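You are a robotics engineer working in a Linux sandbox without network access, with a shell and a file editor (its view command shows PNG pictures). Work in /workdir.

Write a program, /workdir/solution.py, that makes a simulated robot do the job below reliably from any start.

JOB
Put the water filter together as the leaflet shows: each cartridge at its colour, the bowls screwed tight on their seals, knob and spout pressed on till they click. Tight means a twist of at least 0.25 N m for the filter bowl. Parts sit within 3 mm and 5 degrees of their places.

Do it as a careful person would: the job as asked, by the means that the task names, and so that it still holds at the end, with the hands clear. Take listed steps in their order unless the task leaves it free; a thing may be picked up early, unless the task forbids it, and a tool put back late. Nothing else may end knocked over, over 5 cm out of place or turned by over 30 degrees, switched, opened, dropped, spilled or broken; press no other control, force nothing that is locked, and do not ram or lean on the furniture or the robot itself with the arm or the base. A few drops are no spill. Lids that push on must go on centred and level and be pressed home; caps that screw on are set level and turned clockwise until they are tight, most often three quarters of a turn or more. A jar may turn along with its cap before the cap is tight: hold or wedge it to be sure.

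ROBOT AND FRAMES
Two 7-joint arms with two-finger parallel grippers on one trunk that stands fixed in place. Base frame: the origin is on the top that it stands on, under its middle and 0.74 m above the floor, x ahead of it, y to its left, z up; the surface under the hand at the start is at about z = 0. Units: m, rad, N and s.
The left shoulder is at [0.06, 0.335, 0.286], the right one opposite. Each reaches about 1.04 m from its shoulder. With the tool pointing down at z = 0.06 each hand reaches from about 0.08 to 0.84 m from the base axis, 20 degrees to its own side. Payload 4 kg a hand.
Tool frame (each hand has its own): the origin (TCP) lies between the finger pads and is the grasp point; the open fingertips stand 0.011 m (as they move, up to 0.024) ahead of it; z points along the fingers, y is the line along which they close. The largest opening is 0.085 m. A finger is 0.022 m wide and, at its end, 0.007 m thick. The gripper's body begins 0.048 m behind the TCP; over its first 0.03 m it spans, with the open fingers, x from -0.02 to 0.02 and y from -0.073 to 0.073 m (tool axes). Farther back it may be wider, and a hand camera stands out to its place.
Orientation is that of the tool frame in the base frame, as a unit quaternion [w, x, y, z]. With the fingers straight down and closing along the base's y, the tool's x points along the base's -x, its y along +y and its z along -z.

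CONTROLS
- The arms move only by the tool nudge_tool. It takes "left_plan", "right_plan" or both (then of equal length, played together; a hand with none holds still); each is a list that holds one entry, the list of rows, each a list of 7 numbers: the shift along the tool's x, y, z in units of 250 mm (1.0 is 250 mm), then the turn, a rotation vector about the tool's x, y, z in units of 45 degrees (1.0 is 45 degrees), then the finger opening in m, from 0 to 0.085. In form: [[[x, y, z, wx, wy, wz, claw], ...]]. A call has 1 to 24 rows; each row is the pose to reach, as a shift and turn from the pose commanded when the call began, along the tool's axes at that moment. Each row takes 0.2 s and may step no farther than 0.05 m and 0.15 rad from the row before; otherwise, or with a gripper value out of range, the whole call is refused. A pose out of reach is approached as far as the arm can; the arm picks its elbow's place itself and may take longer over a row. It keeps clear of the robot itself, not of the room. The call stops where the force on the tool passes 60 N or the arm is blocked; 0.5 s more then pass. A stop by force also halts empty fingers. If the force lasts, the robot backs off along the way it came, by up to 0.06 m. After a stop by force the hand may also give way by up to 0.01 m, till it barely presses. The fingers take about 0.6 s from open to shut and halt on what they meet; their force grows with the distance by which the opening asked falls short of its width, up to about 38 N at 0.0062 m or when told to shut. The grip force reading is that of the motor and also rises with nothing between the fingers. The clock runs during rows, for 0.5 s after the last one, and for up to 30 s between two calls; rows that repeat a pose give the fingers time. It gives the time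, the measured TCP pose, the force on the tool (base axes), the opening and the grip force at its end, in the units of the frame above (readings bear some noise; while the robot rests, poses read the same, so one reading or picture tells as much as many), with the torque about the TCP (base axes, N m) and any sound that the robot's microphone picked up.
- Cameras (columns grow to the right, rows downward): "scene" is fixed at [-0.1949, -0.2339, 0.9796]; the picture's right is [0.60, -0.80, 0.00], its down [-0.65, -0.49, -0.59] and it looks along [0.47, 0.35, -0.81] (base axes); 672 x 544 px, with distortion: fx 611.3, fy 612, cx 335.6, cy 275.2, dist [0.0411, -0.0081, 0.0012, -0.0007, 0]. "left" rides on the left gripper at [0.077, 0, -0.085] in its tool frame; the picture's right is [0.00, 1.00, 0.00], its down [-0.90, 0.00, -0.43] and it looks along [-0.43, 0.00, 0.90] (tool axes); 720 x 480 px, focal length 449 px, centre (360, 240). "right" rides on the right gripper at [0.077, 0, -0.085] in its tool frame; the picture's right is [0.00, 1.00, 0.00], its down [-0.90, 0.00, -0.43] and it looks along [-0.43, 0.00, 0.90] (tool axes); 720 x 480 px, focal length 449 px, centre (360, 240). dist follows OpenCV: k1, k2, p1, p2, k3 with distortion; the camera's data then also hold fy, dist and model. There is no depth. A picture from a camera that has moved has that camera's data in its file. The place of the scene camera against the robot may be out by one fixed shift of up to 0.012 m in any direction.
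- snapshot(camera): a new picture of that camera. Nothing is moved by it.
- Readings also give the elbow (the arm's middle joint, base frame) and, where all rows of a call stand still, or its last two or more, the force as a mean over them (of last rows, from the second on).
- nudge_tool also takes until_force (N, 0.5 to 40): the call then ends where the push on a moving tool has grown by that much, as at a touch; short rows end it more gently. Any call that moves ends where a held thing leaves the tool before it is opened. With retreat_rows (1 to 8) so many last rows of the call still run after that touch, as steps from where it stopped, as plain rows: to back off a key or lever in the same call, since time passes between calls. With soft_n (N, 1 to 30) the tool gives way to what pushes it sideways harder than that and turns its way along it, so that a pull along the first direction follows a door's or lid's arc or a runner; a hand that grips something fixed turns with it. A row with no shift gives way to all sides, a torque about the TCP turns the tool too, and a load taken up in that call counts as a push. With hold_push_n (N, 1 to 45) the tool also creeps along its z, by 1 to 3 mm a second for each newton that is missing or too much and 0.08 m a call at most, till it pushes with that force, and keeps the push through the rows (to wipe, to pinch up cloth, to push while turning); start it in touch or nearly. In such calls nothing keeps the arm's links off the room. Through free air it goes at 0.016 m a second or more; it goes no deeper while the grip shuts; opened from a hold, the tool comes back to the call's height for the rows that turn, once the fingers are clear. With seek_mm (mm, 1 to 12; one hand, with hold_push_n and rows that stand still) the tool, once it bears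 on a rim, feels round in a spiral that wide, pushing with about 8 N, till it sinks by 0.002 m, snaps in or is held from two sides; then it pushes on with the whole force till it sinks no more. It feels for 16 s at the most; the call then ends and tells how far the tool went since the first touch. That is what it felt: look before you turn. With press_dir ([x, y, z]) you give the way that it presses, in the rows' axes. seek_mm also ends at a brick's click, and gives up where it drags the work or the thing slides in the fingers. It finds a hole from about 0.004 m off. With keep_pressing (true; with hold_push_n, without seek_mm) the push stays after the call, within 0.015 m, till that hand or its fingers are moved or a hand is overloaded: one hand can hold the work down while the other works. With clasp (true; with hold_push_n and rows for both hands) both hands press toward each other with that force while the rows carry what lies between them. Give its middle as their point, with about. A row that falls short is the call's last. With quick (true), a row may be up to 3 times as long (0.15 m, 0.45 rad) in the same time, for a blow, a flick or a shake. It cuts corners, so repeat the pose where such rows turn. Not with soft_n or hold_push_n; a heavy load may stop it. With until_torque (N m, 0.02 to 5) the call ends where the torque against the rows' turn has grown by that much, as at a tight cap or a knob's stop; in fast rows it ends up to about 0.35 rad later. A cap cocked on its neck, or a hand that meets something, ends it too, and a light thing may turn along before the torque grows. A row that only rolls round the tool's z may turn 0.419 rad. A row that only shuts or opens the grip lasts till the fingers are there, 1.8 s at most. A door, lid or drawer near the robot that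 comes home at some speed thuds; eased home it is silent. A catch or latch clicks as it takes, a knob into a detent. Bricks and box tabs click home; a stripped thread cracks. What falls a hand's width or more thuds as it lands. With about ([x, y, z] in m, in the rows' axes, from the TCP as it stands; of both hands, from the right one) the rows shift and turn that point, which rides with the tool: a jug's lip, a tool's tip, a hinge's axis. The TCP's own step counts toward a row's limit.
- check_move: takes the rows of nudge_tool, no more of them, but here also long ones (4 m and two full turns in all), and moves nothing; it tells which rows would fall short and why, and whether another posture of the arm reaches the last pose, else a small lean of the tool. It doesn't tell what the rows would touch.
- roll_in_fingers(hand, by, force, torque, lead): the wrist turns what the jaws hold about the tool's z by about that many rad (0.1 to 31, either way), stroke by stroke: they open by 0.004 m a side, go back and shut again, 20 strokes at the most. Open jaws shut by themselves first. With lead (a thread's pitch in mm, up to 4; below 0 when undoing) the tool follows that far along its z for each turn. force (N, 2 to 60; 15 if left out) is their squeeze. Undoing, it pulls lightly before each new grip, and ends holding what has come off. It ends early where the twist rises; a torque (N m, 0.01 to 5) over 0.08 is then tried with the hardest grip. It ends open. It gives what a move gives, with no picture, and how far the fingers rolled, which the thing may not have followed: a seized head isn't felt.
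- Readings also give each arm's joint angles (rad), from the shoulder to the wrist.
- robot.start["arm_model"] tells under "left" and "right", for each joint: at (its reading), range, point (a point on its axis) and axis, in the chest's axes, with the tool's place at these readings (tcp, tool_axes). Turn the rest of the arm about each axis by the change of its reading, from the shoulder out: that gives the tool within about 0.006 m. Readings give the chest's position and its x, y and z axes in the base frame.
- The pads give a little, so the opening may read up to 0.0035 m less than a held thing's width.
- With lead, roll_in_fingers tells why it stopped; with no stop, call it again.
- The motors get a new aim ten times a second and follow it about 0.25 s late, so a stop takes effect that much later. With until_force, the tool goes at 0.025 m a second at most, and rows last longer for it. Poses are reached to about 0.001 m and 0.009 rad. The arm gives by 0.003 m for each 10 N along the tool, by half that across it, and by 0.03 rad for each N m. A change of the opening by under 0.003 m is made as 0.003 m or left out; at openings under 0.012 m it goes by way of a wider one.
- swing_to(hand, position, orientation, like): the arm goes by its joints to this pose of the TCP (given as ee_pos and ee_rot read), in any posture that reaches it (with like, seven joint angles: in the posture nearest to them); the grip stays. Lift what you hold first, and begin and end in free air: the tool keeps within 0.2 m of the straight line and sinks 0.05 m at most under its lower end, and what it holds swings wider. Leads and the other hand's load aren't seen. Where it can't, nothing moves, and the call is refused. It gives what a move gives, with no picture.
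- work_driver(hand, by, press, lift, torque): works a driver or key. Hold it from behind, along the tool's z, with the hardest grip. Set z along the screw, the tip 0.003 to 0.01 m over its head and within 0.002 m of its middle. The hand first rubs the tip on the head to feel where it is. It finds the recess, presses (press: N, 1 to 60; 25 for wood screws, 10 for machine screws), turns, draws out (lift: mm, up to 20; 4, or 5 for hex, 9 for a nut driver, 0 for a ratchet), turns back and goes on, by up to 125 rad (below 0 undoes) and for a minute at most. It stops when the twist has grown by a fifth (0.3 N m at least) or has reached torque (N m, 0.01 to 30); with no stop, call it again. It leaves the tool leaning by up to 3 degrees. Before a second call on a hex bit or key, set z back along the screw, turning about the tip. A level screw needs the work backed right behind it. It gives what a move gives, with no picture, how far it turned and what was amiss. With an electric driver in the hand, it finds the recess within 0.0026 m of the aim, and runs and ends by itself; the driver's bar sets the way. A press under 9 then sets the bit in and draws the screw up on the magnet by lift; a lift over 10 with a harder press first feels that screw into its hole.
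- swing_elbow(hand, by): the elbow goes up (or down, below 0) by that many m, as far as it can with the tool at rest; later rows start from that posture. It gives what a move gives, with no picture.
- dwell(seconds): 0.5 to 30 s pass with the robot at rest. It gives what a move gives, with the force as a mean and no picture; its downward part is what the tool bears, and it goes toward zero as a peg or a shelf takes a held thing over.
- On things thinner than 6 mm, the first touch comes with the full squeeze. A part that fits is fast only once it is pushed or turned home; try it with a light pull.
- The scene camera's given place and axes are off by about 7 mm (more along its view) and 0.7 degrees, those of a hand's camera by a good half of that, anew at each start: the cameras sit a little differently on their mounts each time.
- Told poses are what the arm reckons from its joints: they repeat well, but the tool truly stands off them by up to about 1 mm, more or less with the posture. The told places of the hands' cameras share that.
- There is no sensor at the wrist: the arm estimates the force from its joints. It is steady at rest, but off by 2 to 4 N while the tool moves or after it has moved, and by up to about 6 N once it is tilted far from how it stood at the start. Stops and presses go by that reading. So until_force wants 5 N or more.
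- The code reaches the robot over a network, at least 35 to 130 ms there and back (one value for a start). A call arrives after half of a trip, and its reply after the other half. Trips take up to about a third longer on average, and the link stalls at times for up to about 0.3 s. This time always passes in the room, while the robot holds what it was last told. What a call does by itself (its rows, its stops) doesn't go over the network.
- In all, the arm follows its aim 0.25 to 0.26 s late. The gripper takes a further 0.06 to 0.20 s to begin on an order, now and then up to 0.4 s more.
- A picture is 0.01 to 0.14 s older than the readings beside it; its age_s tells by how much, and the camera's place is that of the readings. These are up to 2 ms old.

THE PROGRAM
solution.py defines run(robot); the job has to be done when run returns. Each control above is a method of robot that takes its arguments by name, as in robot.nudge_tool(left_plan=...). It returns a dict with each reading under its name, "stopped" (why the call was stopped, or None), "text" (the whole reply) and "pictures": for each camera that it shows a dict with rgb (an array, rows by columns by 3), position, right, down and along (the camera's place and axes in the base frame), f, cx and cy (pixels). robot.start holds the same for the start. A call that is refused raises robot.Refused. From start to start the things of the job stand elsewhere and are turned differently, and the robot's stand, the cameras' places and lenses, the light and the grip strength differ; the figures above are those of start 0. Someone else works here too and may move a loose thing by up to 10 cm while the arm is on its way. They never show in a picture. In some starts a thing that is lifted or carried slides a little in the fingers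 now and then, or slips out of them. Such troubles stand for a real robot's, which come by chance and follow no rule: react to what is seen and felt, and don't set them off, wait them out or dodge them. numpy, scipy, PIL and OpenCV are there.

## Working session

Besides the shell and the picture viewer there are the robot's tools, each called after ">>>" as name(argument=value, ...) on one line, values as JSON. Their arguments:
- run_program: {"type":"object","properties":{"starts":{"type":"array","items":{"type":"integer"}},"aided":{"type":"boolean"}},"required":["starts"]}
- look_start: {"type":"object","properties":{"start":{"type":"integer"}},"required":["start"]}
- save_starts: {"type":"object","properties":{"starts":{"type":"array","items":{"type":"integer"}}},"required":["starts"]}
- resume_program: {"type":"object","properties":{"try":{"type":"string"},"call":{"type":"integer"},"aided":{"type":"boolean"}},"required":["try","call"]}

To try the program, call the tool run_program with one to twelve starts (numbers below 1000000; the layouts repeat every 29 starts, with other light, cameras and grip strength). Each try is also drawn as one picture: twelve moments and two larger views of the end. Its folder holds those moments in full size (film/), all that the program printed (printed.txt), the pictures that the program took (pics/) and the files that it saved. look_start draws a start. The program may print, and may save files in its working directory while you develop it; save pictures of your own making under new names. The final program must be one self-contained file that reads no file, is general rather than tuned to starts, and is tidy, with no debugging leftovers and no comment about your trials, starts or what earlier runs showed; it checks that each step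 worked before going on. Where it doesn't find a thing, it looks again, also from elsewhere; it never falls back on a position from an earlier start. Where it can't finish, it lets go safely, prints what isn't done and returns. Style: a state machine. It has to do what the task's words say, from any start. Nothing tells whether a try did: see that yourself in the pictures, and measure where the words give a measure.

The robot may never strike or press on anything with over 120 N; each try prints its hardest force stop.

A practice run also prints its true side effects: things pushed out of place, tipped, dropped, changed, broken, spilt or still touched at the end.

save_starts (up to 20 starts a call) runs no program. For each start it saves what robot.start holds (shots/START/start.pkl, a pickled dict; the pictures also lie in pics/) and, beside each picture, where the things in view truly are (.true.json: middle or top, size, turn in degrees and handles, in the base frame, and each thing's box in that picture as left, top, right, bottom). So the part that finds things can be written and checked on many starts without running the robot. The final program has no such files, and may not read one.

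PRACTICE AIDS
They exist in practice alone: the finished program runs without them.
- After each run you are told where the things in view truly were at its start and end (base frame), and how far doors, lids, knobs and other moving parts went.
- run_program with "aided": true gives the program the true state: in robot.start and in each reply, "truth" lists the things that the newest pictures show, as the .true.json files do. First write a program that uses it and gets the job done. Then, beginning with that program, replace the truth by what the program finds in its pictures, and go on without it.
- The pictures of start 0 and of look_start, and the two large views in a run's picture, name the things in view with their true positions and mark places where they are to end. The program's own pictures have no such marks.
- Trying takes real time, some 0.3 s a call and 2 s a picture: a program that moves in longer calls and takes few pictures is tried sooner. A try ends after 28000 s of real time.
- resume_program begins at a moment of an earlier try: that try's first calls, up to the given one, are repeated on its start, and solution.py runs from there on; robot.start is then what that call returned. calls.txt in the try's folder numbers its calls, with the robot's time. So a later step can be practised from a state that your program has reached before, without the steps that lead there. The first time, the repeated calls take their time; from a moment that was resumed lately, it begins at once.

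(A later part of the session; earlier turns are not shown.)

View /workdir/runs/097_start627/film.png

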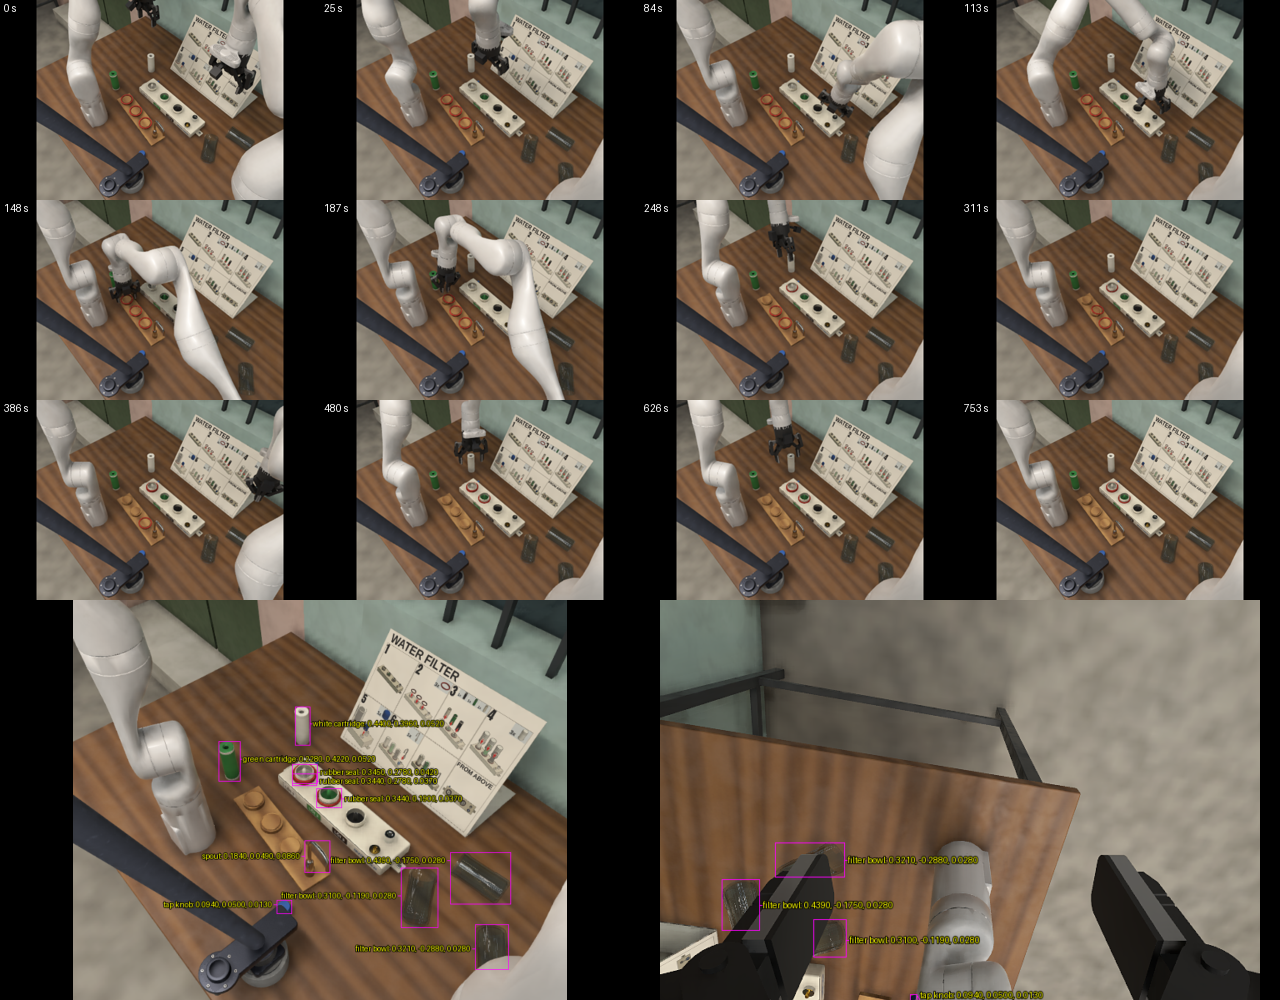

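```bash
cd /workdir && cat src/60_job.py
```

```text
# ---------------------------------------------------------------- the job

SURVEY = [((0.38, 0.28, 0.62), (0.32, 0.34, 0.0)), ((0.36, 0.08, 0.58), (0.3, 0.0, 0.0)),
          ((0.5, 0.2, 0.62), (0.62, 0.12, 0.0)), ((0.45, 0.27, 0.6), (0.6, 0.45, 0.0))]
RESTS = [(1.4, 0.48), (0.7, 0.52), (0.0, 0.5), (-0.1, 0.5), (-0.2, 0.5), (-0.35, 0.52)]
FAR_LOOKS = [(0.04, 0.36, 0.1), (0.06, 0.36, 0.35)]
NEAR_LOOKS = [(0.15, 0.15, 0.35), (0.15, 0.15, 0.35), (0.0, 0.17, 0.35), (-0.05, 0.17, 0.6)]
TIGHT = 0.55
MOST_TRIES = 18


class Step:
    """One line of the leaflet: a kind of part and its place on the head."""

    def __init__(self, name, kind, place):
        self.name, self.kind, self.place = name, kind, place
        self.part, self.done, self.tries, self.clicks = None, False, 0, 0


class Job:
    """A state machine: each state is a method that returns the next one. A setback leads to recover."""

    def __init__(self, robot):
        self.rig = Rig(robot)
        self.arms = list(self.rig.arms.values())
        self.scene = Scene(self.rig)
        self.views, self.head_views, self.heads, self.steps, self.unseen = [], {}, {}, [], None
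        self.rough = list(self.arms)
        self.step = self.move = None
        self.setbacks = 0

    def run(self):
        state = self.survey
        while state:
            try:
                state = state()
            except Setback as setback:
                print(f"Setback in {state.__name__}: {setback}.")
                self.setbacks += 1
                if self.step:
                    self.step.part.troubles += 1
                if isinstance(setback, Slip):
                    self.dropped()
                state = self.recover if self.setbacks < 60 else self.finish

    def dropped(self):
        """A part that has slipped out over its place may have fallen into it; any other is lost."""
        part, move = self.step.part, self.move
        held = move.arm.tool @ inverse(move.grasp)
        self.scene.lose(part, carry(held, part.kind.middle) * [1, 1, 0])
        if self.on_head(held) and self.on_head(move.target) and part.kind is not SPOUT:
            part.frame, part.seated = move.target, True

    # ------------------------------------------------------------ getting about

    def park(self, arm):
        """Puts an arm up and out of the other's way."""
        solids, outward = self.scene.solids(), np.sign(arm.chain.shoulder[1])
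        for bearing, height in RESTS:
            foot = pose(arm.chain.shoulder * [1, 1, 0], spin(outward * bearing))
            rest = foot @ pose([0.32, 0.0, height], spin(np.pi) @ DOWNWARD)
            if not arm.parked and arm.hand_gap(rest, solids) > 0.02:
                arm.parked = arm.travel(rest, solids)
        if not arm.parked:
            raise Setback(f"the {arm.name} arm finds no way to a resting place")

    def go(self, arm, goal, without=None):
        self.park(arm.other)
        if not arm.travel(goal, self.scene.solids(without)):
            raise Setback(f"the {arm.name} hand has no clear way")

    def look(self, arms, target, distance, slant_wanted, earlier=(), variety=0.0):
        """A picture of a point by the first arm that can take one, from another side than the earlier ones.

        What the other hand holds is seen from its side, along the line on which the fingers close.
        """
        solids, holders = self.scene.solids(), [arm for arm in self.arms if len(arm.load)]
        cameras, slants, spans = viewpoints(target, distance)
        wish = 2 * np.abs(slants - slant_wanted) + 2 * (spans / distance - 1)
        sights = unit(origin(cameras) - target)
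        if earlier:
            aside = [np.arccos(np.clip(sights @ unit(origin(view.camera) - target), -1, 1)) for view in earlier]
            turned = [apart(cameras, view.camera)[1] for view in earlier]
            wish += 4 * ramp(np.min(aside, axis=0), 0.5, 0.0) + variety * ramp(np.min(turned, axis=0), 1.2, 0.0)
        for holder in holders:
            solids = solids + holder.chain.solids(holder.joints)
            wish += 5 * (1 - np.abs(sights @ axis(holder.tool, 1)))
        hiding = [solid for solid in solids + MAST if solid.distance(target) > 0.012 and solid.bound < 0.5]
        lines = target + sights[:, None] * np.linspace(0.04, distance, 8)[:, None]
        wish += 4 * ramp(clearance(lines, 0.0, hiding), 0.03, 0.0)
        tools = cameras @ inverse(CAMERA_MOUNT)
        for arm in arms:
            strain, postures = arm.strain(tools[:, None], solids, FULL_OPENING, margin=0.02 + 0.02 * len(holders))
            cost = wish + strain + 0.2 * np.abs(postures - arm.joints).sum(axis=1)
            for i in np.argsort(cost)[:min(6, np.isfinite(cost).sum())]:
                if not holders:
                    self.park(arm.other)
                arm.opening = FULL_OPENING
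                if arm.travel(tools[i], solids):
                    return arm.snapshot()
        raise Setback("no camera can be brought to see the place")

    def overview(self, views):
        """Adds pictures from high up to a list, and yields it after each from the third on."""
        arms = sorted(self.arms, key=lambda arm: -abs(arm.tool[1, 3]))
        for (number, stop), arm in itertools.product(enumerate(SURVEY), arms):
            side, arm.opening = [1, np.sign(arm.chain.shoulder[1]), 1], FULL_OPENING
            stop = np.add(stop, self.rig.whim * self.rig.chance.uniform(-0.03, 0.03, (2, 3)) * [1, 1, 0])
            if number:
                arm.other.travel(camera_over(*(np.array(SURVEY[0]) * side * [1, -1, 1])), self.scene.solids())
            if arm.travel(camera_over(*(stop * side)), self.scene.solids()):
                views.append(arm.snapshot())
            if number and views:
                yield views

    def handiest(self, *points):
        """The arms, the one that reaches the points more easily first."""
        def cost(arm):
            stretch = max(abs(norm((point - arm.chain.shoulder)[:2]) - 0.36) for point in points)
            return stretch + 0.06 * arm.parked + 0.3 * self.rig.whim * self.rig.chance.random()

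        return sorted(self.arms, key=cost)

    def withdraw(self, arm, height):
        """Lifts a hand straight up, or else back along its fingers."""
        if arm.tool[2, 3] < height:
            solids, rise = self.scene.solids(self.step and self.step.part), height - arm.tool[2, 3]
            for goal in (raised(arm.tool, rise), backed(arm.tool, min(rise, 0.08))):
                path = between(arm.tool, goal, np.linspace(0.0, 1.0, 6))
                gaps = arm.hand_gap(path, solids)
                if gaps.min() > min(gaps[0], 0.004) - 0.002 and arm.passable(path):
                    arm.slide(goal)
                    return

    def spot(self, arm, height=0.0):
        """The present step's place on the head, as this arm measures it."""
        return self.heads[arm] @ pose(self.step.place + height * UP)

    # ------------------------------------------------------------ states that take stock

    def survey(self):
        """Pictures from high up, until they show the head and the leaflet; a second round is taken from elsewhere."""
        scene = self.scene
        scene.head = scene.leaflet = None
        self.views, self.rig.whim = [], min(0.5 * self.setbacks, 2.0)
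        for views in self.overview(self.views):
            if (head := find_head(views)) is not None:
                scene.head, scene.leaflet = head, find_leaflet(views, head)
                if scene.leaflet is not None:
                    return self.take_stock
        raise Setback("the head and the leaflet were not both found")

    def look_round(self):
        """Where a part has gone astray, the leaflet or the board may have been pushed aside as well."""
        for views in self.overview([]):
            if self.scene.follow_props(views):
                break
        return self.search

    def calibrate(self, arm, stops):
        """A hand looks at the head from several sides, which tells where the head is and how the camera sits."""
        views, lens = self.head_views.setdefault(arm, []), arm.lens
        for x, distance, tilt in stops:
            try:
                views.append(self.look([arm], carry(self.scene.head, [x, 0.0, 0.05]), distance, tilt, views, 3.0))
            except Setback as setback:
                print(f"The {arm.name} hand leaves out a look at the head: {setback}.")
        if len(views) < 2:
            raise Setback(f"the {arm.name} camera can't be brought to see the head")
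        head = self.heads.get(arm, fit(views[:1], HEAD_STAGES, self.scene.head, FLAT_PLAY)[0])
        for _ in range(2):
            head, share = fit(views, HEAD_STAGES, pose(origin(head) * [1, 1, 0], head[:3, :3]),
                              [0.01, 0.01, 0.0002, 0.0, 0.0, 0.03], calibrate=True)
        if share < 0.65:
            views.clear()
            arm.lens = lens
            raise Setback(f"the {arm.name} camera's pictures of the head don't agree")
        self.heads[arm] = self.scene.head = head
        return views

    def take_stock(self):
        """Reads the necks' colours, lists the steps, and notes the parts that the pictures so far show."""
        for arm in self.handiest(origin(self.scene.head)):
            self.views += self.calibrate(arm, FAR_LOOKS)
        colours = neck_colours(self.views, self.scene.head)
        if colours is None:
            raise Setback("the necks' colours can't be told")
        necks = sorted(colours, key=lambda colour: -norm(carry(self.scene.head, colours[colour])))
        self.steps = [Step(f"{kind.name} at the {colour} neck", kind, colours[colour])
                      for kinds in ([SEAL] * 3, [CARTRIDGES[colour] for colour in necks], [BOWL] * 3)
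                      for kind, colour in zip(kinds, necks)]
        self.steps += [Step("knob", KNOB, STEM), Step("spout", SPOUT, SOCKET)]
        self.scene.update(self.views)
        self.unseen = self.scene.cells()
        for view in self.views:
            self.unseen = self.unseen[~view.shows(self.unseen, 0.06)]
        self.views.clear()
        return self.search

    def search(self):
        """Looks for the lost parts: from two sides where there is a hint of one, else all over the table."""
        scene = self.scene
        last = max(scene.hints, key=lambda hint: hint[0], default=(0.0, None, origin(scene.head)))[2]
        for number, tilt in enumerate((0.15, 0.5, 0.3)):
            if number == 1:
                scene.doubt()
            self.rig.whim = float(number)
            unseen, self.unseen, visited = scene.cells() if self.unseen is None else self.unseen, None, []
            while scene.lost() and len(unseen):
                wanted = [part.kind for part in scene.lost()]
                hints = [(merit, place) for merit, kind, place in scene.hints
                         if kind in wanted and all(norm(place - other) > 0.05 for other in visited)]
                if hints:
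                    target, looks = max(hints, key=lambda hint: hint[0])[1], [(0.32, tilt), (0.32, 0.6)]
                    visited.append(target)
                else:
                    company = (norm(unseen[:, None] - unseen) < 0.15).sum(axis=1)
                    target, looks = unseen[np.argmax(company - 45 * norm(unseen - last))], [(0.4, tilt)]
                    looks += [(0.4, 0.7 - tilt)] * (number > 0)
                unseen, views = unseen[norm(unseen - target) > 0.08], []
                with contextlib.suppress(Setback):
                    for distance, slant_wanted in looks:
                        views.append(self.look(self.handiest(target), target, distance, slant_wanted, views))
                        unseen = unseen[~views[-1].shows(unseen, 0.06)]
                if views:
                    scene.update(views, SURE - 0.05 * number)
        self.rig.whim = 0.0
        return self.finish if scene.lost() else self.choose

    def look_closer(self):
        """Once all that stands on the table is known, a hand can go near the head and measure finely."""
        arm = min(self.rough, key=lambda arm: arm.parked)
        self.calibrate(arm, NEAR_LOOKS).clear()
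        self.rough.remove(arm)
        return self.choose

    def choose(self):
        """Takes up the first step that is not done, with the nearest loose part of its kind."""
        if self.scene.lost():
            return self.look_round
        self.scene.hints.clear()
        if self.rough:
            return self.look_closer
        step = next((step for step in self.steps if not step.done), None)
        if step is None or step.tries >= MOST_TRIES:
            return self.finish
        self.step, self.rig.whim = step, min(0.5 * max(step.tries - 1, 0), 2.0)
        step.tries += 1
        if step.part and step.part.seated:
            return self.check
        place = carry(self.scene.head, step.place)
        step.part = min((part for part in self.scene.parts if part.kind is step.kind and not part.seated),
                        key=lambda part: norm(part.middle - place) + 0.3 * part.troubles - 0.7 * (part is step.part))
        return self.examine

    def examine(self):
        """Measures the part from two sides, or from more while the pictures leave a doubt."""
        scene, part, kind = self.scene, self.step.part, self.step.kind
        arms, views, place = self.handiest(part.middle, carry(scene.head, self.step.place)), [], part.middle
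        for tilt in (0.2, 0.6, 0.7, 0.45):
            views.append(self.look(arms, part.middle, 0.24 + kind.length / 2, tilt, views))
            scene.update(views[-1:])
            if scene.lost() or norm(part.middle - place) > 0.025:
                return self.look_round
            if len(views) > 1:
                if kind in (SEAL, SPOUT):
                    scene.follow_board(views)
                merit, frame, sure = measure(views, kind, part.frame, scene.clutter(part))
                part.frame = scene.borne(frame) if kind is SEAL else frame
                if sure and merit > SURE:
                    break
        if merit < LIKELY:
            scene.lose(part)
            raise Setback(f"the pictures of the {kind.name} don't agree")
        return self.judge_seal if kind is SEAL else self.plan

    def judge_seal(self):
        """A seal lies round its boss, or free, or it has fallen round a neck, whose seal it then becomes."""
        part = self.step.part
        for step in self.steps:
            offset = carry(inverse(self.scene.head), origin(part.frame)) - step.place
            if step.kind is SEAL and not step.done and norm(offset[:2]) < 0.021:
                self.step.part = None
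                self.step, step.part, part.seated = step, part, offset[2] < DECK + 0.003
                return self.check if part.seated else self.shove if norm(offset[:2]) > 0.004 else self.plan
        return self.loosen if self.scene.on_boss(part.frame) else self.plan

    # ------------------------------------------------------------ states that move a part
< truncated lines 289-405 >
...    return self.choose

    def has_way(self, move, solids):
        """Whether the hand would get to the part, and on with it."""
        arm, kind = move.arm, self.step.kind
        grasp, opening = move.source @ move.grasp, arm.opening
        arm.opening = HANDLING[kind].opening
        able = arm.has_way(arm.tool, backed(grasp, APPROACH[-1]), solids + kind.solids(move.source))
        arm.load = held_balls(kind, move.grasp)
        able = able and arm.has_way(raised(grasp, move.lift), raised(move.target @ move.grasp, move.drop), solids)
        arm.opening, arm.load = opening, NO_LOAD
        return able

    def holds(self, arm):
        return np.abs(arm.width - HANDLING[self.step.kind].widths).min() < 0.0035

    def grips(self, arm):
        """Shuts the fingers; returns whether they have met the part."""
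        arm.grip(HANDLING[self.step.kind].widths[0] - 0.009)
        return self.holds(arm)

    def pick(self):
        move, kind = self.move, self.step.kind
        arm, handling = move.arm, HANDLING[kind]
        frame = self.approach(arm, move.source, move.grasp, handling.opening, 0.003 * (kind is SEAL))
        if not self.grips(arm):
            raise Setback(f"the fingers closed to {arm.width:.3f} m, which is not the {kind.name}")
        move.grasp = centred(inverse(frame) @ arm.tool, move.grasp)
        arm.load = held_balls(kind, move.grasp)
        lifted, self.step.clicks = raised(arm.tool, move.lift), self.rig.clicks
        if kind is SPOUT and self.scene.in_holder(frame):
            self.draw_out(arm, drawing(frame, 0.03) @ move.grasp)
        arm.arrive(arm.slide(lifted, 0.015), lifted)
        return self.bring

    def draw_out(self, arm, path):
        """Takes the spout out of its holder, and sees that the board stays behind."""
        arm.settle(path[0])
        arm.arrive(arm.play(path, 0.004), path[-1])
        if hangs(arm.snapshot(), self.scene.board, 0.03):
            arm.play(path[::-1], 0.004)
            self.let_go(arm)
            raise Setback("the board came up with the spout")

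    def bring(self):
        move, kind, arm = self.move, self.step.kind, self.move.arm
        if self.on_head(move.target):
            move.target = self.heads[arm] @ inverse(self.scene.head) @ move.target
        self.go(arm, raised(move.target @ move.grasp, move.drop), self.step.part)
        if not self.holds(arm):
            arm.load = NO_LOAD
            raise Slip(f"the {kind.name} is no longer in the fingers")
        return self.lower

    def on_head(self, frame):
        return norm((origin(frame) - carry(self.scene.head, self.step.place))[:2]) < 0.01

    def side_view(self, arm, frame):
        """The other hand's picture of what a hand holds, in the holder's measure of the room; None if there is none."""
        with contextlib.suppress(Setback):
            view = self.look([arm.other], carry(frame, 0.04 * UP), 0.27, 0.85)
            view.move(self.heads[arm] @ inverse(self.heads[arm.other]))
            return view
        return None

    def measure_hold(self, arm, picked, from_aside):
        """The hand's pose in the held part's frame, as the pictures show it."""
        kind, held, views = self.step.kind, arm.tool @ inverse(picked), [arm.snapshot()]
        if from_aside and (view := self.side_view(arm, held)):
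            views.append(view)
        seen = inverse(fit_in_hand(views, arm.tool, kind, held, self.move.source @ picked)) @ arm.tool
        return seen if kind is SEAL else centred(seen, picked)

    def sink(self, arm, goal):
        """Lowers the held part until it bears on something; returns whether that is at the goal's height."""
        kind, height = self.step.kind, arm.feel(raised(goal, -0.012)) - 0.012
        if height > HANDLING[kind].slack and kind in (KNOB, SPOUT) and self.on_head(self.move.target):
            arm.push(10, seek_mm=4)
            height = arm.tool[2, 3] - goal[2, 3]
        return -0.008 < height < HANDLING[kind].slack

    def lower(self):
        """Measures how the part sits in the fingers, lowers it until it rests, and lets go."""
        move, part, kind, arm = self.move, self.step.part, self.step.kind, self.move.arm
        picked = move.grasp
        for number, aside in enumerate((0.0, 0.0, 0.0025, -0.0025)):
            move.grasp = self.measure_hold(arm, picked, kind is SPOUT or number)
            goal = move.target @ move.grasp
            goal = shifted(goal, aside * unit(np.cross(axis(goal, 1), UP)))
            hover = raised(goal, move.drop + 0.01 - HOVER)
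            if arm.hand_gap(np.stack([hover, goal]), self.scene.solids(part), load=NO_LOAD).min() < -0.006:
                raise Setback(f"the {kind.name} has slid too far in the fingers")
            arm.settle(hover)
            if self.sink(arm, goal):
                break
            arm.settle(raised(goal, move.drop))
        else:
            raise Setback(f"the {kind.name} does not go down into its place")
        part.frame, part.seated = move.target, self.on_head(move.target)
        if kind is SPOUT and part.seated:
            ready = apart(move.target, self.spot(arm) @ GOOSENECK)[1] < 0.05 and move.grasp[2, 3] > 0.11
            part.seated = ready and self.press(arm)
        self.let_go(arm)
        if kind is SEAL and self.grips(arm):
            return self.shed
        return self.check if part.seated else self.choose

    def shed(self):
        """A seal can cling to the inner finger. It is then levered off against the table, more steeply each time."""
        arm, part, grasp = self.move.arm, self.step.part, self.move.grasp
        part.seated = False
        for tip in (0.12, 0.2, 0.3, 0.4):
            arm.load, held = held_balls(SEAL, grasp), arm.tool @ inverse(grasp)
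            goal = self.over_table(arm, pose(origin(held), spin(heading(axis(held, 0))) @ lean(-tip)))
            if goal is None:
                raise Setback("the seal clings to a finger")
            arm.settle(raised(goal, 0.003))
            arm.load = NO_LOAD
            arm.grip(HANDLING[SEAL].opening)
            arm.feel(raised(goal, -0.006 - 2 * SEAL.radius * tip))
            self.let_go(arm)
            if not self.grips(arm):
                break
        self.scene.lose(part, origin(goal @ inverse(grasp)))
        return self.choose

    def over_table(self, arm, held):
        """Brings the held part, tilted as in that frame, over a bare place; returns the tool's pose down there."""
        part, kind, solids = self.step.part, self.step.kind, self.scene.solids(self.step.part)
        spots = self.scene.free_spots(part, origin(held), 8)
        for frame, spot in itertools.product(pose(axes=spin([0.0, 1.2, -1.2])) @ held, spots):
            goal = kind.set_on(frame, spot) @ self.move.grasp
            roomy = arm.hand_gap(goal, solids[1:], HANDLING[kind].opening) > 0.008
            if roomy and arm.travel(raised(goal, 0.035), solids):
                return goal
        return None

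    def let_go(self, arm):
        arm.load = NO_LOAD
        arm.grip(HANDLING[self.step.kind].opening + 0.005 * (self.step.kind is SEAL))
        arm.slide(backed(arm.tool, APPROACH[-1]), 0.02)

    # ------------------------------------------------------------ states that make a part fast

    def check(self):
        """Sees that the part sits at its place; one that doesn't is loose again, or lost."""
        step, part, kind = self.step, self.step.part, self.step.kind
        if kind is BOWL:
            return self.screw
        home, views = self.scene.head @ pose(step.place + HANDLING[kind].home * UP) @ GOOSENECK, []
        clutter = self.scene.clutter(part, on_head=True)
        for tilt in (0.3, 0.55):
            arms, distance = self.handiest(origin(home)), 0.21 + kind.length / 2
            views.append(self.look(arms, carry(home, kind.middle), distance, tilt, views))
            home = self.spot(views[-1].arm, HANDLING[kind].home) @ GOOSENECK
            if sits(views[-1], kind, home, clutter):
                part.frame, step.done = home, kind is not KNOB
                return self.snap_on if kind is KNOB else self.choose
        frame, share = max((refit(views, kind, raised(home, rise), 0.007, clutter) for rise in (0.0, 0.01, 0.02)),
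                           key=lambda item: item[1])
        self.scene.lose(part, origin(home))
        part.frame = frame if share > 0.5 else None
        raise Setback(f"the {step.name} does not sit right")

    def over_place(self, height, opening):
        """Brings a hand upright over the step's place, to that height of its TCP; returns the arm and its pose."""
        solids, options = self.scene.solids(), []
        for arm in self.arms:
            tools = self.spot(arm, height) @ SPINS @ pose(axes=DOWNWARD)
            strain, postures = arm.strain(raised(tools[:, None], np.array([0.0, -0.01, 0.03])),
                                          self.scene.solids(self.step.part), opening)
            way = np.abs(postures - arm.joints).sum(axis=1)
            cost = strain + 0.15 * way + 0.2 * np.abs(postures[:, 6]) + 0.6 * arm.parked
            options += [(cost[i], arm, tools[i]) for i in np.flatnonzero(np.isfinite(cost))]
        for _, arm, tool in sorted(options, key=lambda option: option[0])[:8]:
            self.park(arm.other)
            arm.opening = opening
            if arm.travel(raised(tool, 0.03), solids):
                return arm, tool
        raise Setback(f"no hand gets upright over the {self.step.name}")

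    def top_at(self, arm, tool, expected):
        """Feels with the shut fingertips for the top of what is at the step's place."""
        level = self.spot(arm)[2, 3] + fingertip(0.0)
        arm.settle(raised(tool, level + expected + 0.016 - tool[2, 3]))
        arm.grip(0.0)
        arm.feel(raised(tool, level + expected - 0.008 - tool[2, 3]))
        return arm.tool[2, 3] - level

    def screw(self):
        """Turns the bowl down from above until it is tight, and feels that it has gone all the way."""
        step, handling = self.step, HANDLING[BOWL]
        arm, tool = self.over_place(handling.seat[2, 3] + 0.089, handling.opening + 0.006)
        there = arm.feel(tool) < 0.004 and self.grips(arm)
        arm.grip(handling.opening + 0.006)
        if not there:
            self.withdraw(arm, 0.2)
            return self.look_for_bowl
        tight = False
        for _ in range(4):
            reply = arm.command("roll_in_fingers", hand=arm.name, by=12, force=20, torque=TIGHT, lead=3)
            if tight := "twist" in str(reply["stopped"]):
                break
        arm.opening = handling.opening
        arm.slide(raised(arm.tool, 0.045))
        home = handling.home + BOWL.length
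        top = self.top_at(arm, pose(origin(tool), spin(heading(-axis(arm.tool, 0))) @ DOWNWARD), home)
        arm.slide(raised(arm.tool, 0.03))
        if not tight or abs(top - home) > 0.0022:
            print(f"The {step.name} is not tight; its top stands {top - home:.4f} m high.")
            return self.unscrew
        step.part.frame, step.done = self.spot(arm, handling.home), True
        return self.choose

    def look_for_bowl(self):
        """The fingers have missed the bowl; pictures tell whether it stands on its neck at all."""
        part, views = self.step.part, []
        for tilt in (0.3, 0.55):
            views.append(self.look(self.handiest(part.middle), part.middle, 0.26, tilt, views))
        merit, frame = appraise(views, BOWL, part.frame, leaflet_solids(self.scene.leaflet))
        if merit < LIKELY or not self.on_head(frame):
            self.scene.lose(part)
            raise Setback("the bowl is not on its neck")
        raise Setback("the fingers have missed the bowl")

    def unscrew(self):
        """Undoes a bowl that has not gone home, and sets it level on its thread again."""
        handling = HANDLING[BOWL]
        arm, tool = self.over_place(handling.seat[2, 3] + 0.083, handling.opening + 0.006)
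        arm.feel(tool)
        arm.command("roll_in_fingers", hand=arm.name, by=-26, force=30, lead=-3)
        self.grips(arm)
        level = pose([*origin(tool)[:2], arm.tool[2, 3]], spin(heading(-axis(arm.tool, 0))) @ DOWNWARD)
        arm.slide(raised(level, 0.006), 0.004)
        arm.feel(raised(level, -0.012))
        self.let_go(arm)
        return self.choose

    def press(self, arm):
        """Pushes straight down, harder and harder; returns whether the part has clicked home."""
        for force in (12, 18, 24, 30, 37, 45, 45):
            if self.rig.clicks == self.step.clicks:
                arm.push(force)
        if self.rig.clicks == self.step.clicks:
            arm.slide(raised(arm.tool, -0.017), 0.002)
        return self.rig.clicks > self.step.clicks

    def snap_on(self):
        home = HANDLING[KNOB].home + KNOB.length
        arm, tool = self.over_place(home + fingertip(0.0) + 0.012, 0.0)
        if abs(self.top_at(arm, tool, home) - home) > 0.004:
            self.scene.lose(self.step.part)
            raise Setback("the knob is not on its stem")
        self.step.done = self.press(arm)
        arm.slide(raised(arm.tool, 0.04))
        return self.choose

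    # ------------------------------------------------------------ states that end something

    def recover(self):
        """Puts down what is held, gets the hands up, and goes on from what is known."""
        for arm in self.arms:
            if len(arm.load):
                self.put_down(arm)
            elif not arm.parked and self.step:
                arm.grip(max(arm.opening, HANDLING[self.step.kind].opening))
            self.withdraw(arm, 0.2)
        return self.choose if self.steps else self.survey if self.scene.leaflet is None else self.take_stock

    def put_down(self, arm):
        """Sets the held part on a bare place of the table, as it hangs in the hand."""
        part, kind = self.step.part, self.step.kind
        if not part.seated:
            if (goal := self.over_table(arm, arm.tool @ inverse(self.move.grasp))) is not None:
                arm.feel(raised(goal, -0.015))
            self.scene.lose(part, carry(arm.tool @ inverse(self.move.grasp), kind.middle) * [1, 1, 0])
        self.let_go(arm)

    def finish(self):
        """Gets the hands clear and tells what is left."""
        for arm in self.arms:
            try:
                if len(arm.load):
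                    self.put_down(arm)
                self.withdraw(arm, 0.2)
                self.park(arm)
            except Setback as setback:
                print(f"The {arm.name} hand stays where it is: {setback}.")
        undone = [step.name for step in self.steps if not step.done] if self.steps else ["the whole assembly"]
        undone += [f"finding the {part.kind.name}" for part in self.scene.lost() if self.steps]
        print("Not done: " + ", ".join(undone) + "." if undone else "The water filter is put together.")


def run(robot):
    Job(robot).run()
```

```bash
cd /workdir && sed -n 285,410p src/60_job.py
```

```text
                return self.check if part.seated else self.shove if norm(offset[:2]) > 0.004 else self.plan
        return self.loosen if self.scene.on_boss(part.frame) else self.plan

    # ------------------------------------------------------------ states that move a part

    def approach(self, arm, frame, grasp, opening, deeper=0.0):
        """Brings the open fingers round a part, after a last look at it; returns its frame."""
        part, kind = self.step.part, self.step.kind
        arm.opening = opening
        self.go(arm, backed(frame @ grasp, APPROACH[-1]))
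        view, clutter = arm.snapshot(), self.scene.clutter(part)
        if in_sight(view, kind, frame, clutter) > 0.35:
            if (offset := offset_from(view, kind, frame, clutter)) is None:
                raise Setback(f"the {kind.name} is not where it was")
            frame = part.frame = shifted(frame, offset)
        arm.settle(backed(frame @ grasp, APPROACH[-1] - 0.01))
        if arm.feel(backed(frame @ grasp, -deeper)) > 0.004 + deeper:
            raise Setback(f"the fingers met something on their way to the {kind.name}")
        if self.rig.reading["stopped"]:
            arm.slide(backed(arm.tool, 0.001))
        return frame

    def loosen(self):
        """A seal hugs its boss too closely to be pinched, so it is first rocked half off."""
        part = self.step.part
        flat = pose(origin(part.frame) * [1, 1, 0] + SHOULDER * UP)
        paths, costs = prying(flat, self.scene.board)
        poses = np.concatenate([backed(paths[:, 0], APPROACH[:0:-1]), paths, raised(paths[:, -1:], 0.04)], axis=1)
        solids, options = self.scene.solids(part), []
        for arm in self.arms:
            strain, postures = arm.strain(poses, solids, 0.07)
            cost = costs + strain + 0.1 * np.abs(postures - arm.joints).sum(axis=1) + 0.4 * arm.parked
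            options += [(cost[i], arm, paths[i]) for i in np.flatnonzero(np.isfinite(cost))]
        for _, arm, path in sorted(options, key=lambda option: option[0])[:30]:
            grasp = inverse(flat) @ path[0]
            if (next(self.onto_head(self.scene.borne(path[-1] @ inverse(grasp))), None)
                    and arm.has_way(arm.tool, backed(path[0], APPROACH[-1]), self.scene.solids())):
                break
        else:
            raise Setback("no hand can get at the seal")
        path = self.approach(arm, flat, grasp, 0.07) @ inverse(flat) @ path
        arm.settle(path[0])
        arm.grip(0.063)
        arm.grip(0.055)
        arm.nudge(path[1:])
        arm.grip(0.068)
        arm.slide(raised(arm.tool, 0.04))
        part.frame = path[-1] @ inverse(grasp)
        return self.examine

    def shove(self):
        """A seal that hangs askew on its neck leaves no room for a pinch, so it is pushed along until it drops."""
        part = self.step.part
        for arm in self.handiest(part.middle):
            paths = shoving(part.frame, origin(self.spot(arm)))
            costs = arm.strain(paths, self.scene.solids(part), 0.0, margin=-0.001)[0]
            for path in paths[np.argsort(costs)[:np.isfinite(costs).sum()]]:
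                self.park(arm.other)
                arm.opening = 0.0
                if arm.travel(path[0], self.scene.solids()):
                    arm.settle(raised(path[1], 0.025))
                    if arm.feel(path[1]) < 0.004:
                        arm.play(path[2:4], 0.002)
                    arm.slide(raised(arm.tool, 0.05), 0.015)
                    part.seated = True
                    return self.check
        return self.plan

    def onto_head(self, frame, any_turn=False):
        """The moves that bring the part from a frame to its place; the spout's gooseneck has to end over the knob."""
        step, handling = self.step, HANDLING[self.step.kind]
        turns = GOOSENECK[None] if step.kind is SPOUT and not any_turn else SPINS
        targets = self.scene.head @ pose(step.place) @ turns @ handling.seat
        drop, dearest = handling.entry + HOVER - handling.seat[2, 3], SHIFTING if any_turn else STANDING
        return moves(self.arms, step.kind, frame, targets, drop, self.scene.solids(step.part), dearest)

    def plan(self):
        """Finds a move onto the head, or one to a place from which there is such a move, or else to any bare place."""
        kind, part, solids = self.step.kind, self.step.part, self.scene.solids(self.step.part)

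        def by_the_way():
            if kind is SPOUT:
                yield from itertools.islice(self.onto_head(part.frame, any_turn=True), 6)
            spots = self.scene.free_spots(part, part.middle, 6)
            for spot in spots:
                for frame in shifted(kind.stagings, spot):
                    ways = moves(self.arms, kind, part.frame, alike(kind, frame), 0.05, solids)
                    ways = list(itertools.islice(ways, 2))
                    if ways and next(self.onto_head(frame, any_turn=kind is SPOUT), None):
                        yield from ways
            for spot in spots:
                frames = SPINS[::2] @ alike(kind, part.frame)[0]
                frames = np.array([kind.set_on(frame, spot + 0.004 * UP) for frame in frames])
                yield from itertools.islice(moves(self.arms, kind, part.frame, frames, 0.05, solids), 3)

        for self.move in itertools.chain(itertools.islice(self.onto_head(part.frame), 12), by_the_way()):
            if self.has_way(self.move, solids):
                return self.pick
        if kind is SEAL or kind is SPOUT and slant(part.frame) < 1.0:
            raise Setback(f"no hand can bring the {kind.name} to its place")
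        return self.drag

    def drag(self):
        """A part that lies too tightly for any hold is drawn into the open under the shut fingertips."""
        part, solids = self.step.part, self.scene.solids(self.step.part)
        for shift, arm in itertools.product(self.scene.ways_out(part)[:12], self.handiest(part.middle)):
            paths, costs = dragging(part.kind, part.frame, shift)
            costs += arm.strain(paths, solids, 0.0)[0]
            path = paths[np.argmin(costs)]
            if np.isfinite(costs.min()) and arm.has_way(arm.tool, path[0], self.scene.solids()):
                break
        else:
            raise Setback(f"no hand can get at the {part.kind.name}")
        arm.opening = 0.0
        self.go(arm, path[0])
        if 0.002 < arm.feel(raised(path[1], -0.012)) < 0.024:
            depth = 0.003 + 0.001 * self.rig.whim
            arm.play(raised(path[1:-1], arm.tool[2, 3] - path[1, 2, 3] - depth), 0.005)
            part.frame = shifted(part.frame, shift)
        arm.slide(raised(arm.tool, 0.05), 0.015)
        return self.choose

    def has_way(self, move, solids):
        """Whether the hand would get to the part, and on with it."""
        arm, kind = move.arm, self.step.kind
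        grasp, opening = move.source @ move.grasp, arm.opening
```

```bash
cd /workdir && cut -c1-150 runs/097_start627/calls.txt | sed -n 60,330p | awk '{print}' | cut -c1-90; cat dev/mont.py
```

```text
60 121.2 s check_move
61 123.3 s nudge_tool
62 123.4 s snapshot
63 123.9 s check_move
64 125.7 s nudge_tool
65 125.7 s snapshot
66 130.9 s swing_to
67 134.4 s swing_to
68 134.5 s check_move
69 138.6 s nudge_tool
70 142.4 s nudge_tool
71 142.4 s snapshot
72 143.3 s nudge_tool
73 144.0 s nudge_tool
74 144.8 s nudge_tool
75 147.9 s nudge_tool
76 148.7 s nudge_tool
77 149.5 s nudge_tool
78 150.2 s nudge_tool
79 151.2 s nudge_tool
80 152.2 s nudge_tool
81 153.7 s nudge_tool
82 154.9 s nudge_tool
83 155.9 s nudge_tool
84 156.2 s check_move
85 160.3 s nudge_tool
86 164.9 s nudge_tool
87 165.0 s check_move
88 169.9 s nudge_tool
89 170.0 s snapshot
90 170.3 s check_move
91 172.1 s nudge_tool
92 172.2 s snapshot
93 173.3 s check_move
94 176.4 s nudge_tool
95 179.6 s nudge_tool
96 179.7 s check_move
97 183.7 s nudge_tool
98 187.4 s nudge_tool
99 187.5 s snapshot
100 188.3 s nudge_tool
101 191.7 s nudge_tool
102 192.6 s nudge_tool
103 194.1 s nudge_tool
104 194.3 s check_move
105 196.6 s nudge_tool
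106 196.6 s snapshot
107 197.8 s nudge_tool
108 198.5 s nudge_tool
109 199.3 s nudge_tool
110 201.6 s nudge_tool
111 202.6 s nudge_tool
112 203.8 s nudge_tool
113 205.0 s nudge_tool
114 206.1 s nudge_tool
115 206.5 s check_move
116 211.1 s nudge_tool
117 215.4 s nudge_tool
118 215.6 s check_move
119 220.7 s nudge_tool
120 220.8 s snapshot
121 221.1 s check_move
122 223.8 s nudge_tool
123 223.9 s snapshot
124 224.8 s nudge_tool
125 224.9 s check_move
126 225.8 s nudge_tool
127 226.1 s check_move
128 227.7 s nudge_tool
129 227.7 s snapshot
130 228.1 s check_move
131 229.9 s nudge_tool
132 229.9 s snapshot
133 231.0 s check_move
134 232.6 s nudge_tool
135 232.6 s snapshot
136 233.0 s check_move
137 234.7 s nudge_tool
138 234.8 s snapshot
139 235.8 s nudge_tool
140 235.8 s check_move
141 236.8 s nudge_tool
142 237.2 s check_move
143 238.7 s nudge_tool
144 238.8 s snapshot
145 239.2 s check_move
146 241.0 s nudge_tool
147 241.1 s snapshot
148 242.4 s check_move
149 244.2 s nudge_tool
150 244.2 s snapshot
151 244.5 s check_move
152 246.5 s nudge_tool
153 246.5 s snapshot
154 247.5 s nudge_tool
155 247.5 s check_move
156 248.5 s nudge_tool
157 255.7 s swing_to
158 255.8 s snapshot
159 256.2 s check_move
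160 257.6 s nudge_tool
161 257.6 s snapshot
162 263.3 s swing_to
163 267.7 s swing_to
164 267.8 s check_move
165 272.1 s nudge_tool
166 275.8 s nudge_tool
167 277.3 s nudge_tool
168 277.4 s snapshot
169 278.2 s nudge_tool
170 278.9 s nudge_tool
171 279.7 s nudge_tool
172 282.9 s nudge_tool
173 283.6 s nudge_tool
174 284.4 s nudge_tool
175 285.2 s nudge_tool
176 286.1 s nudge_tool
177 287.1 s nudge_tool
178 288.7 s nudge_tool
179 289.6 s nudge_tool
180 290.6 s nudge_tool
181 291.1 s check_move
182 294.8 s nudge_tool
183 298.3 s nudge_tool
184 298.4 s check_move
185 301.9 s nudge_tool
186 301.9 s snapshot
187 302.3 s check_move
188 305.9 s nudge_tool
189 305.9 s snapshot
190 306.9 s check_move
191 311.3 s nudge_tool
192 311.4 s check_move
193 315.1 s nudge_tool
194 319.2 s nudge_tool
195 319.2 s snapshot
196 320.8 s nudge_tool
197 321.7 s nudge_tool
198 322.5 s nudge_tool
199 326.1 s nudge_tool
200 326.9 s nudge_tool
201 327.8 s nudge_tool
202 329.2 s nudge_tool
203 330.4 s nudge_tool
204 335.0 s swing_to
205 335.7 s nudge_tool
206 335.8 s snapshot
207 337.1 s nudge_tool
208 337.9 s nudge_tool
209 338.8 s nudge_tool
210 341.2 s nudge_tool
211 342.3 s nudge_tool
212 343.2 s nudge_tool
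213 344.4 s nudge_tool
214 345.4 s nudge_tool
215 346.9 s nudge_tool
216 349.8 s swing_to
217 352.7 s swing_to
218 355.5 s swing_to
219 355.6 s check_move
220 359.5 s nudge_tool
221 362.7 s nudge_tool
222 362.8 s snapshot
223 363.2 s check_move
224 364.5 s nudge_tool
225 364.6 s snapshot
226 365.0 s check_move
227 367.3 s nudge_tool
228 367.4 s snapshot
229 367.9 s check_move
230 370.6 s nudge_tool
231 370.7 s snapshot
232 372.2 s check_move
233 377.9 s nudge_tool
234 379.5 s nudge_tool
235 382.9 s swing_to
236 386.0 s swing_to
237 388.9 s swing_to
238 388.9 s snapshot
239 390.2 s nudge_tool
240 391.0 s nudge_tool
241 394.2 s nudge_tool
242 394.9 s nudge_tool
243 395.7 s nudge_tool
244 396.5 s nudge_tool
245 397.4 s nudge_tool
246 398.4 s nudge_tool
247 400.1 s nudge_tool
248 401.1 s nudge_tool
249 402.0 s nudge_tool
250 403.1 s nudge_tool
251 406.0 s swing_to
252 408.6 s swing_to
253 412.0 s swing_to
254 412.2 s check_move
255 415.3 s nudge_tool
256 418.6 s nudge_tool
257 418.7 s snapshot
258 419.2 s check_move
259 421.7 s nudge_tool
260 421.8 s snapshot
261 422.8 s check_move
262 427.4 s nudge_tool
263 431.3 s swing_to
264 434.1 s swing_to
265 437.0 s swing_to
266 437.1 s snapshot
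267 438.4 s nudge_tool
268 439.2 s nudge_tool
269 440.0 s nudge_tool
270 443.9 s nudge_tool
271 444.7 s nudge_tool
272 446.0 s nudge_tool
273 447.6 s nudge_tool
274 447.7 s check_move
275 449.2 s nudge_tool
276 449.2 s snapshot
277 451.2 s nudge_tool
278 452.7 s nudge_tool
279 453.5 s nudge_tool
280 455.8 s nudge_tool
281 456.8 s nudge_tool
282 458.0 s nudge_tool
283 459.1 s nudge_tool
284 460.3 s nudge_tool
285 461.4 s nudge_tool
286 464.4 s swing_to
287 467.3 s swing_to
288 470.2 s swing_to
289 470.3 s check_move
290 474.2 s nudge_tool
291 477.4 s nudge_tool
292 477.4 s snapshot
293 477.8 s check_move
294 479.7 s nudge_tool
295 479.8 s snapshot
296 480.2 s check_move
297 482.5 s nudge_tool
298 482.6 s snapshot
299 486.8 s nudge_tool
300 486.9 s check_move
301 488.0 s nudge_tool
302 488.3 s check_move
303 489.4 s nudge_tool
304 489.4 s snapshot
305 489.8 s check_move
306 492.4 s nudge_tool
307 492.4 s snapshot
308 497.5 s nudge_tool
309 497.6 s check_move
310 498.5 s nudge_tool
311 498.8 s check_move
312 500.8 s nudge_tool
313 500.8 s snapshot
314 501.2 s check_move
315 503.0 s nudge_tool
316 503.1 s snapshot
317 507.2 s nudge_tool
318 507.2 s check_move
319 508.2 s nudge_tool
320 508.5 s check_move
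321 511.1 s nudge_tool
322 511.1 s snapshot
323 511.5 s check_move
324 514.9 s nudge_tool
325 514.9 s snapshot
326 519.1 s nudge_tool
327 519.1 s check_move
328 520.1 s nudge_tool
329 520.4 s check_move
330 522.2 s nudge_tool
import sys,cv2,numpy as np
d=sys.argv[1]; ims=[]
for n in sys.argv[2:]:
    im=cv2.resize(cv2.imread('/workdir/runs/%s/pics/%s.png'%(d,n)),(720,480)); cv2.putText(im,n,(3,28),0,1,(0,255,255),2); ims.append(im)
n=4 if len(ims)>9 else 3 if len(ims)>4 else 2
while len(ims)%n: ims.append(0*ims[0])
m=np.vstack([np.hstack(ims[i:i+n]) for i in range(0,len(ims),n)])
cv2.imwrite('/workdir/view/m.png',cv2.resize(m,None,fx=2.1/n,fy=2.1/n,interpolation=cv2.INTER_AREA))
```

```bash
cd /workdir && ls runs/097_start627/pics | grep png | tr '\n' ' '; grep -n snapshot runs/097_start627/calls.txt | awk '{print $1,$2}' | tr '\n' ';' | cut -c1-1500
```

```text
000_left.png 000_right.png 000_scene.png 005_left.png 010_right.png 015_left.png 022_left.png 025_left.png 034_right.png 037_right.png 041_right.png 046_right.png 050_right.png 053_right.png 062_left.png 066_left.png 069_left.png 073_left.png 076_left.png 079_left.png 087_right.png 108_left.png 111_left.png 120_right.png 127_right.png 143_left.png 147_left.png 153_left.png 156_left.png 159_left.png 162_left.png 169_left.png 172_left.png 175_left.png 178_left.png 184_left.png 187_left.png 196_right.png 215_left.png 218_left.png 225_right.png 237_right.png 254_left.png 258_left.png 261_left.png 264_left.png 272_right.png 292_left.png 295_left.png 302_right.png 312_right.png 329_left.png 332_left.png 336_left.png 342_left.png 345_left.png 351_left.png 354_left.png 361_left.png 364_left.png 370_left.png 373_left.png 379_left.png 383_left.png 389_left.png 392_left.png 398_left.png 401_left.png 408_left.png 411_left.png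 422_right.png 425_right.png 435_left.png 438_left.png 445_left.png 448_left.png 454_left.png 457_left.png 463_left.png 466_left.png 472_left.png 475_left.png 484_right.png 487_right.png 497_left.png 500_left.png 511_right.png 514_right.png 4:4 6.1;8:8 12.3;13:13 15.9;18:18 24.6;21:21 27.5;27:27 43.2;30:30 47.0;33:33 79.9;37:37 87.8;40:40 90.3;43:43 93.5;50:50 109.3;53:53 113.1;56:56 115.8;59:59 120.5;62:62 123.4;65:65 125.7;71:71 142.4;89:89 170.0;92:92 172.2;99:99 187.5;106:106 196.6;120:120 220.8;123:123 223.9;129:129 227.7;132:132 229.9;135:135 232.6;138:138 234.8;144:144 238.8;147:147 241.1;150:150 244.2;153:153 246.5;158:158 255.8;161:161 257.6;168:168 277.4;186:186 301.9;189:189 305.9;195:195 319.2;206:206 335.8;222:222 362.8;225:225 364.6;228:228 367.4;231:231 370.7;238:238 388.9;257:257 418.7;260:260 421.8;266:266 437.1;276:276 449.2;292:292 477.4;295:295 479.8;298:298 482.6;304:304 489.4;307:307 492.4;313:313 500.8;316:316 503.1;322:322 511.1;325:325 514.9;331:331 522.3;334:334 524.5;340:340 531.3;343:343 535.3;349:349 543.9;352:352 547.9;358:358 556.4;361:361 558.7;367:367 566.6;370:370 571.2;380:380 595.1;383:383 599.4;393:393 617.5;396:396 621.3;402:402 627.2;405:405 629.4;411:411 637.7;414:414 641.4;420:420 649.2;423:423 653.6;428:428 665.1;431:431 667.4;440:440 685.8;443:443 691.1;452:452 709.4;455:455 714.3;465:465 734.3;468:468 736.5;
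```

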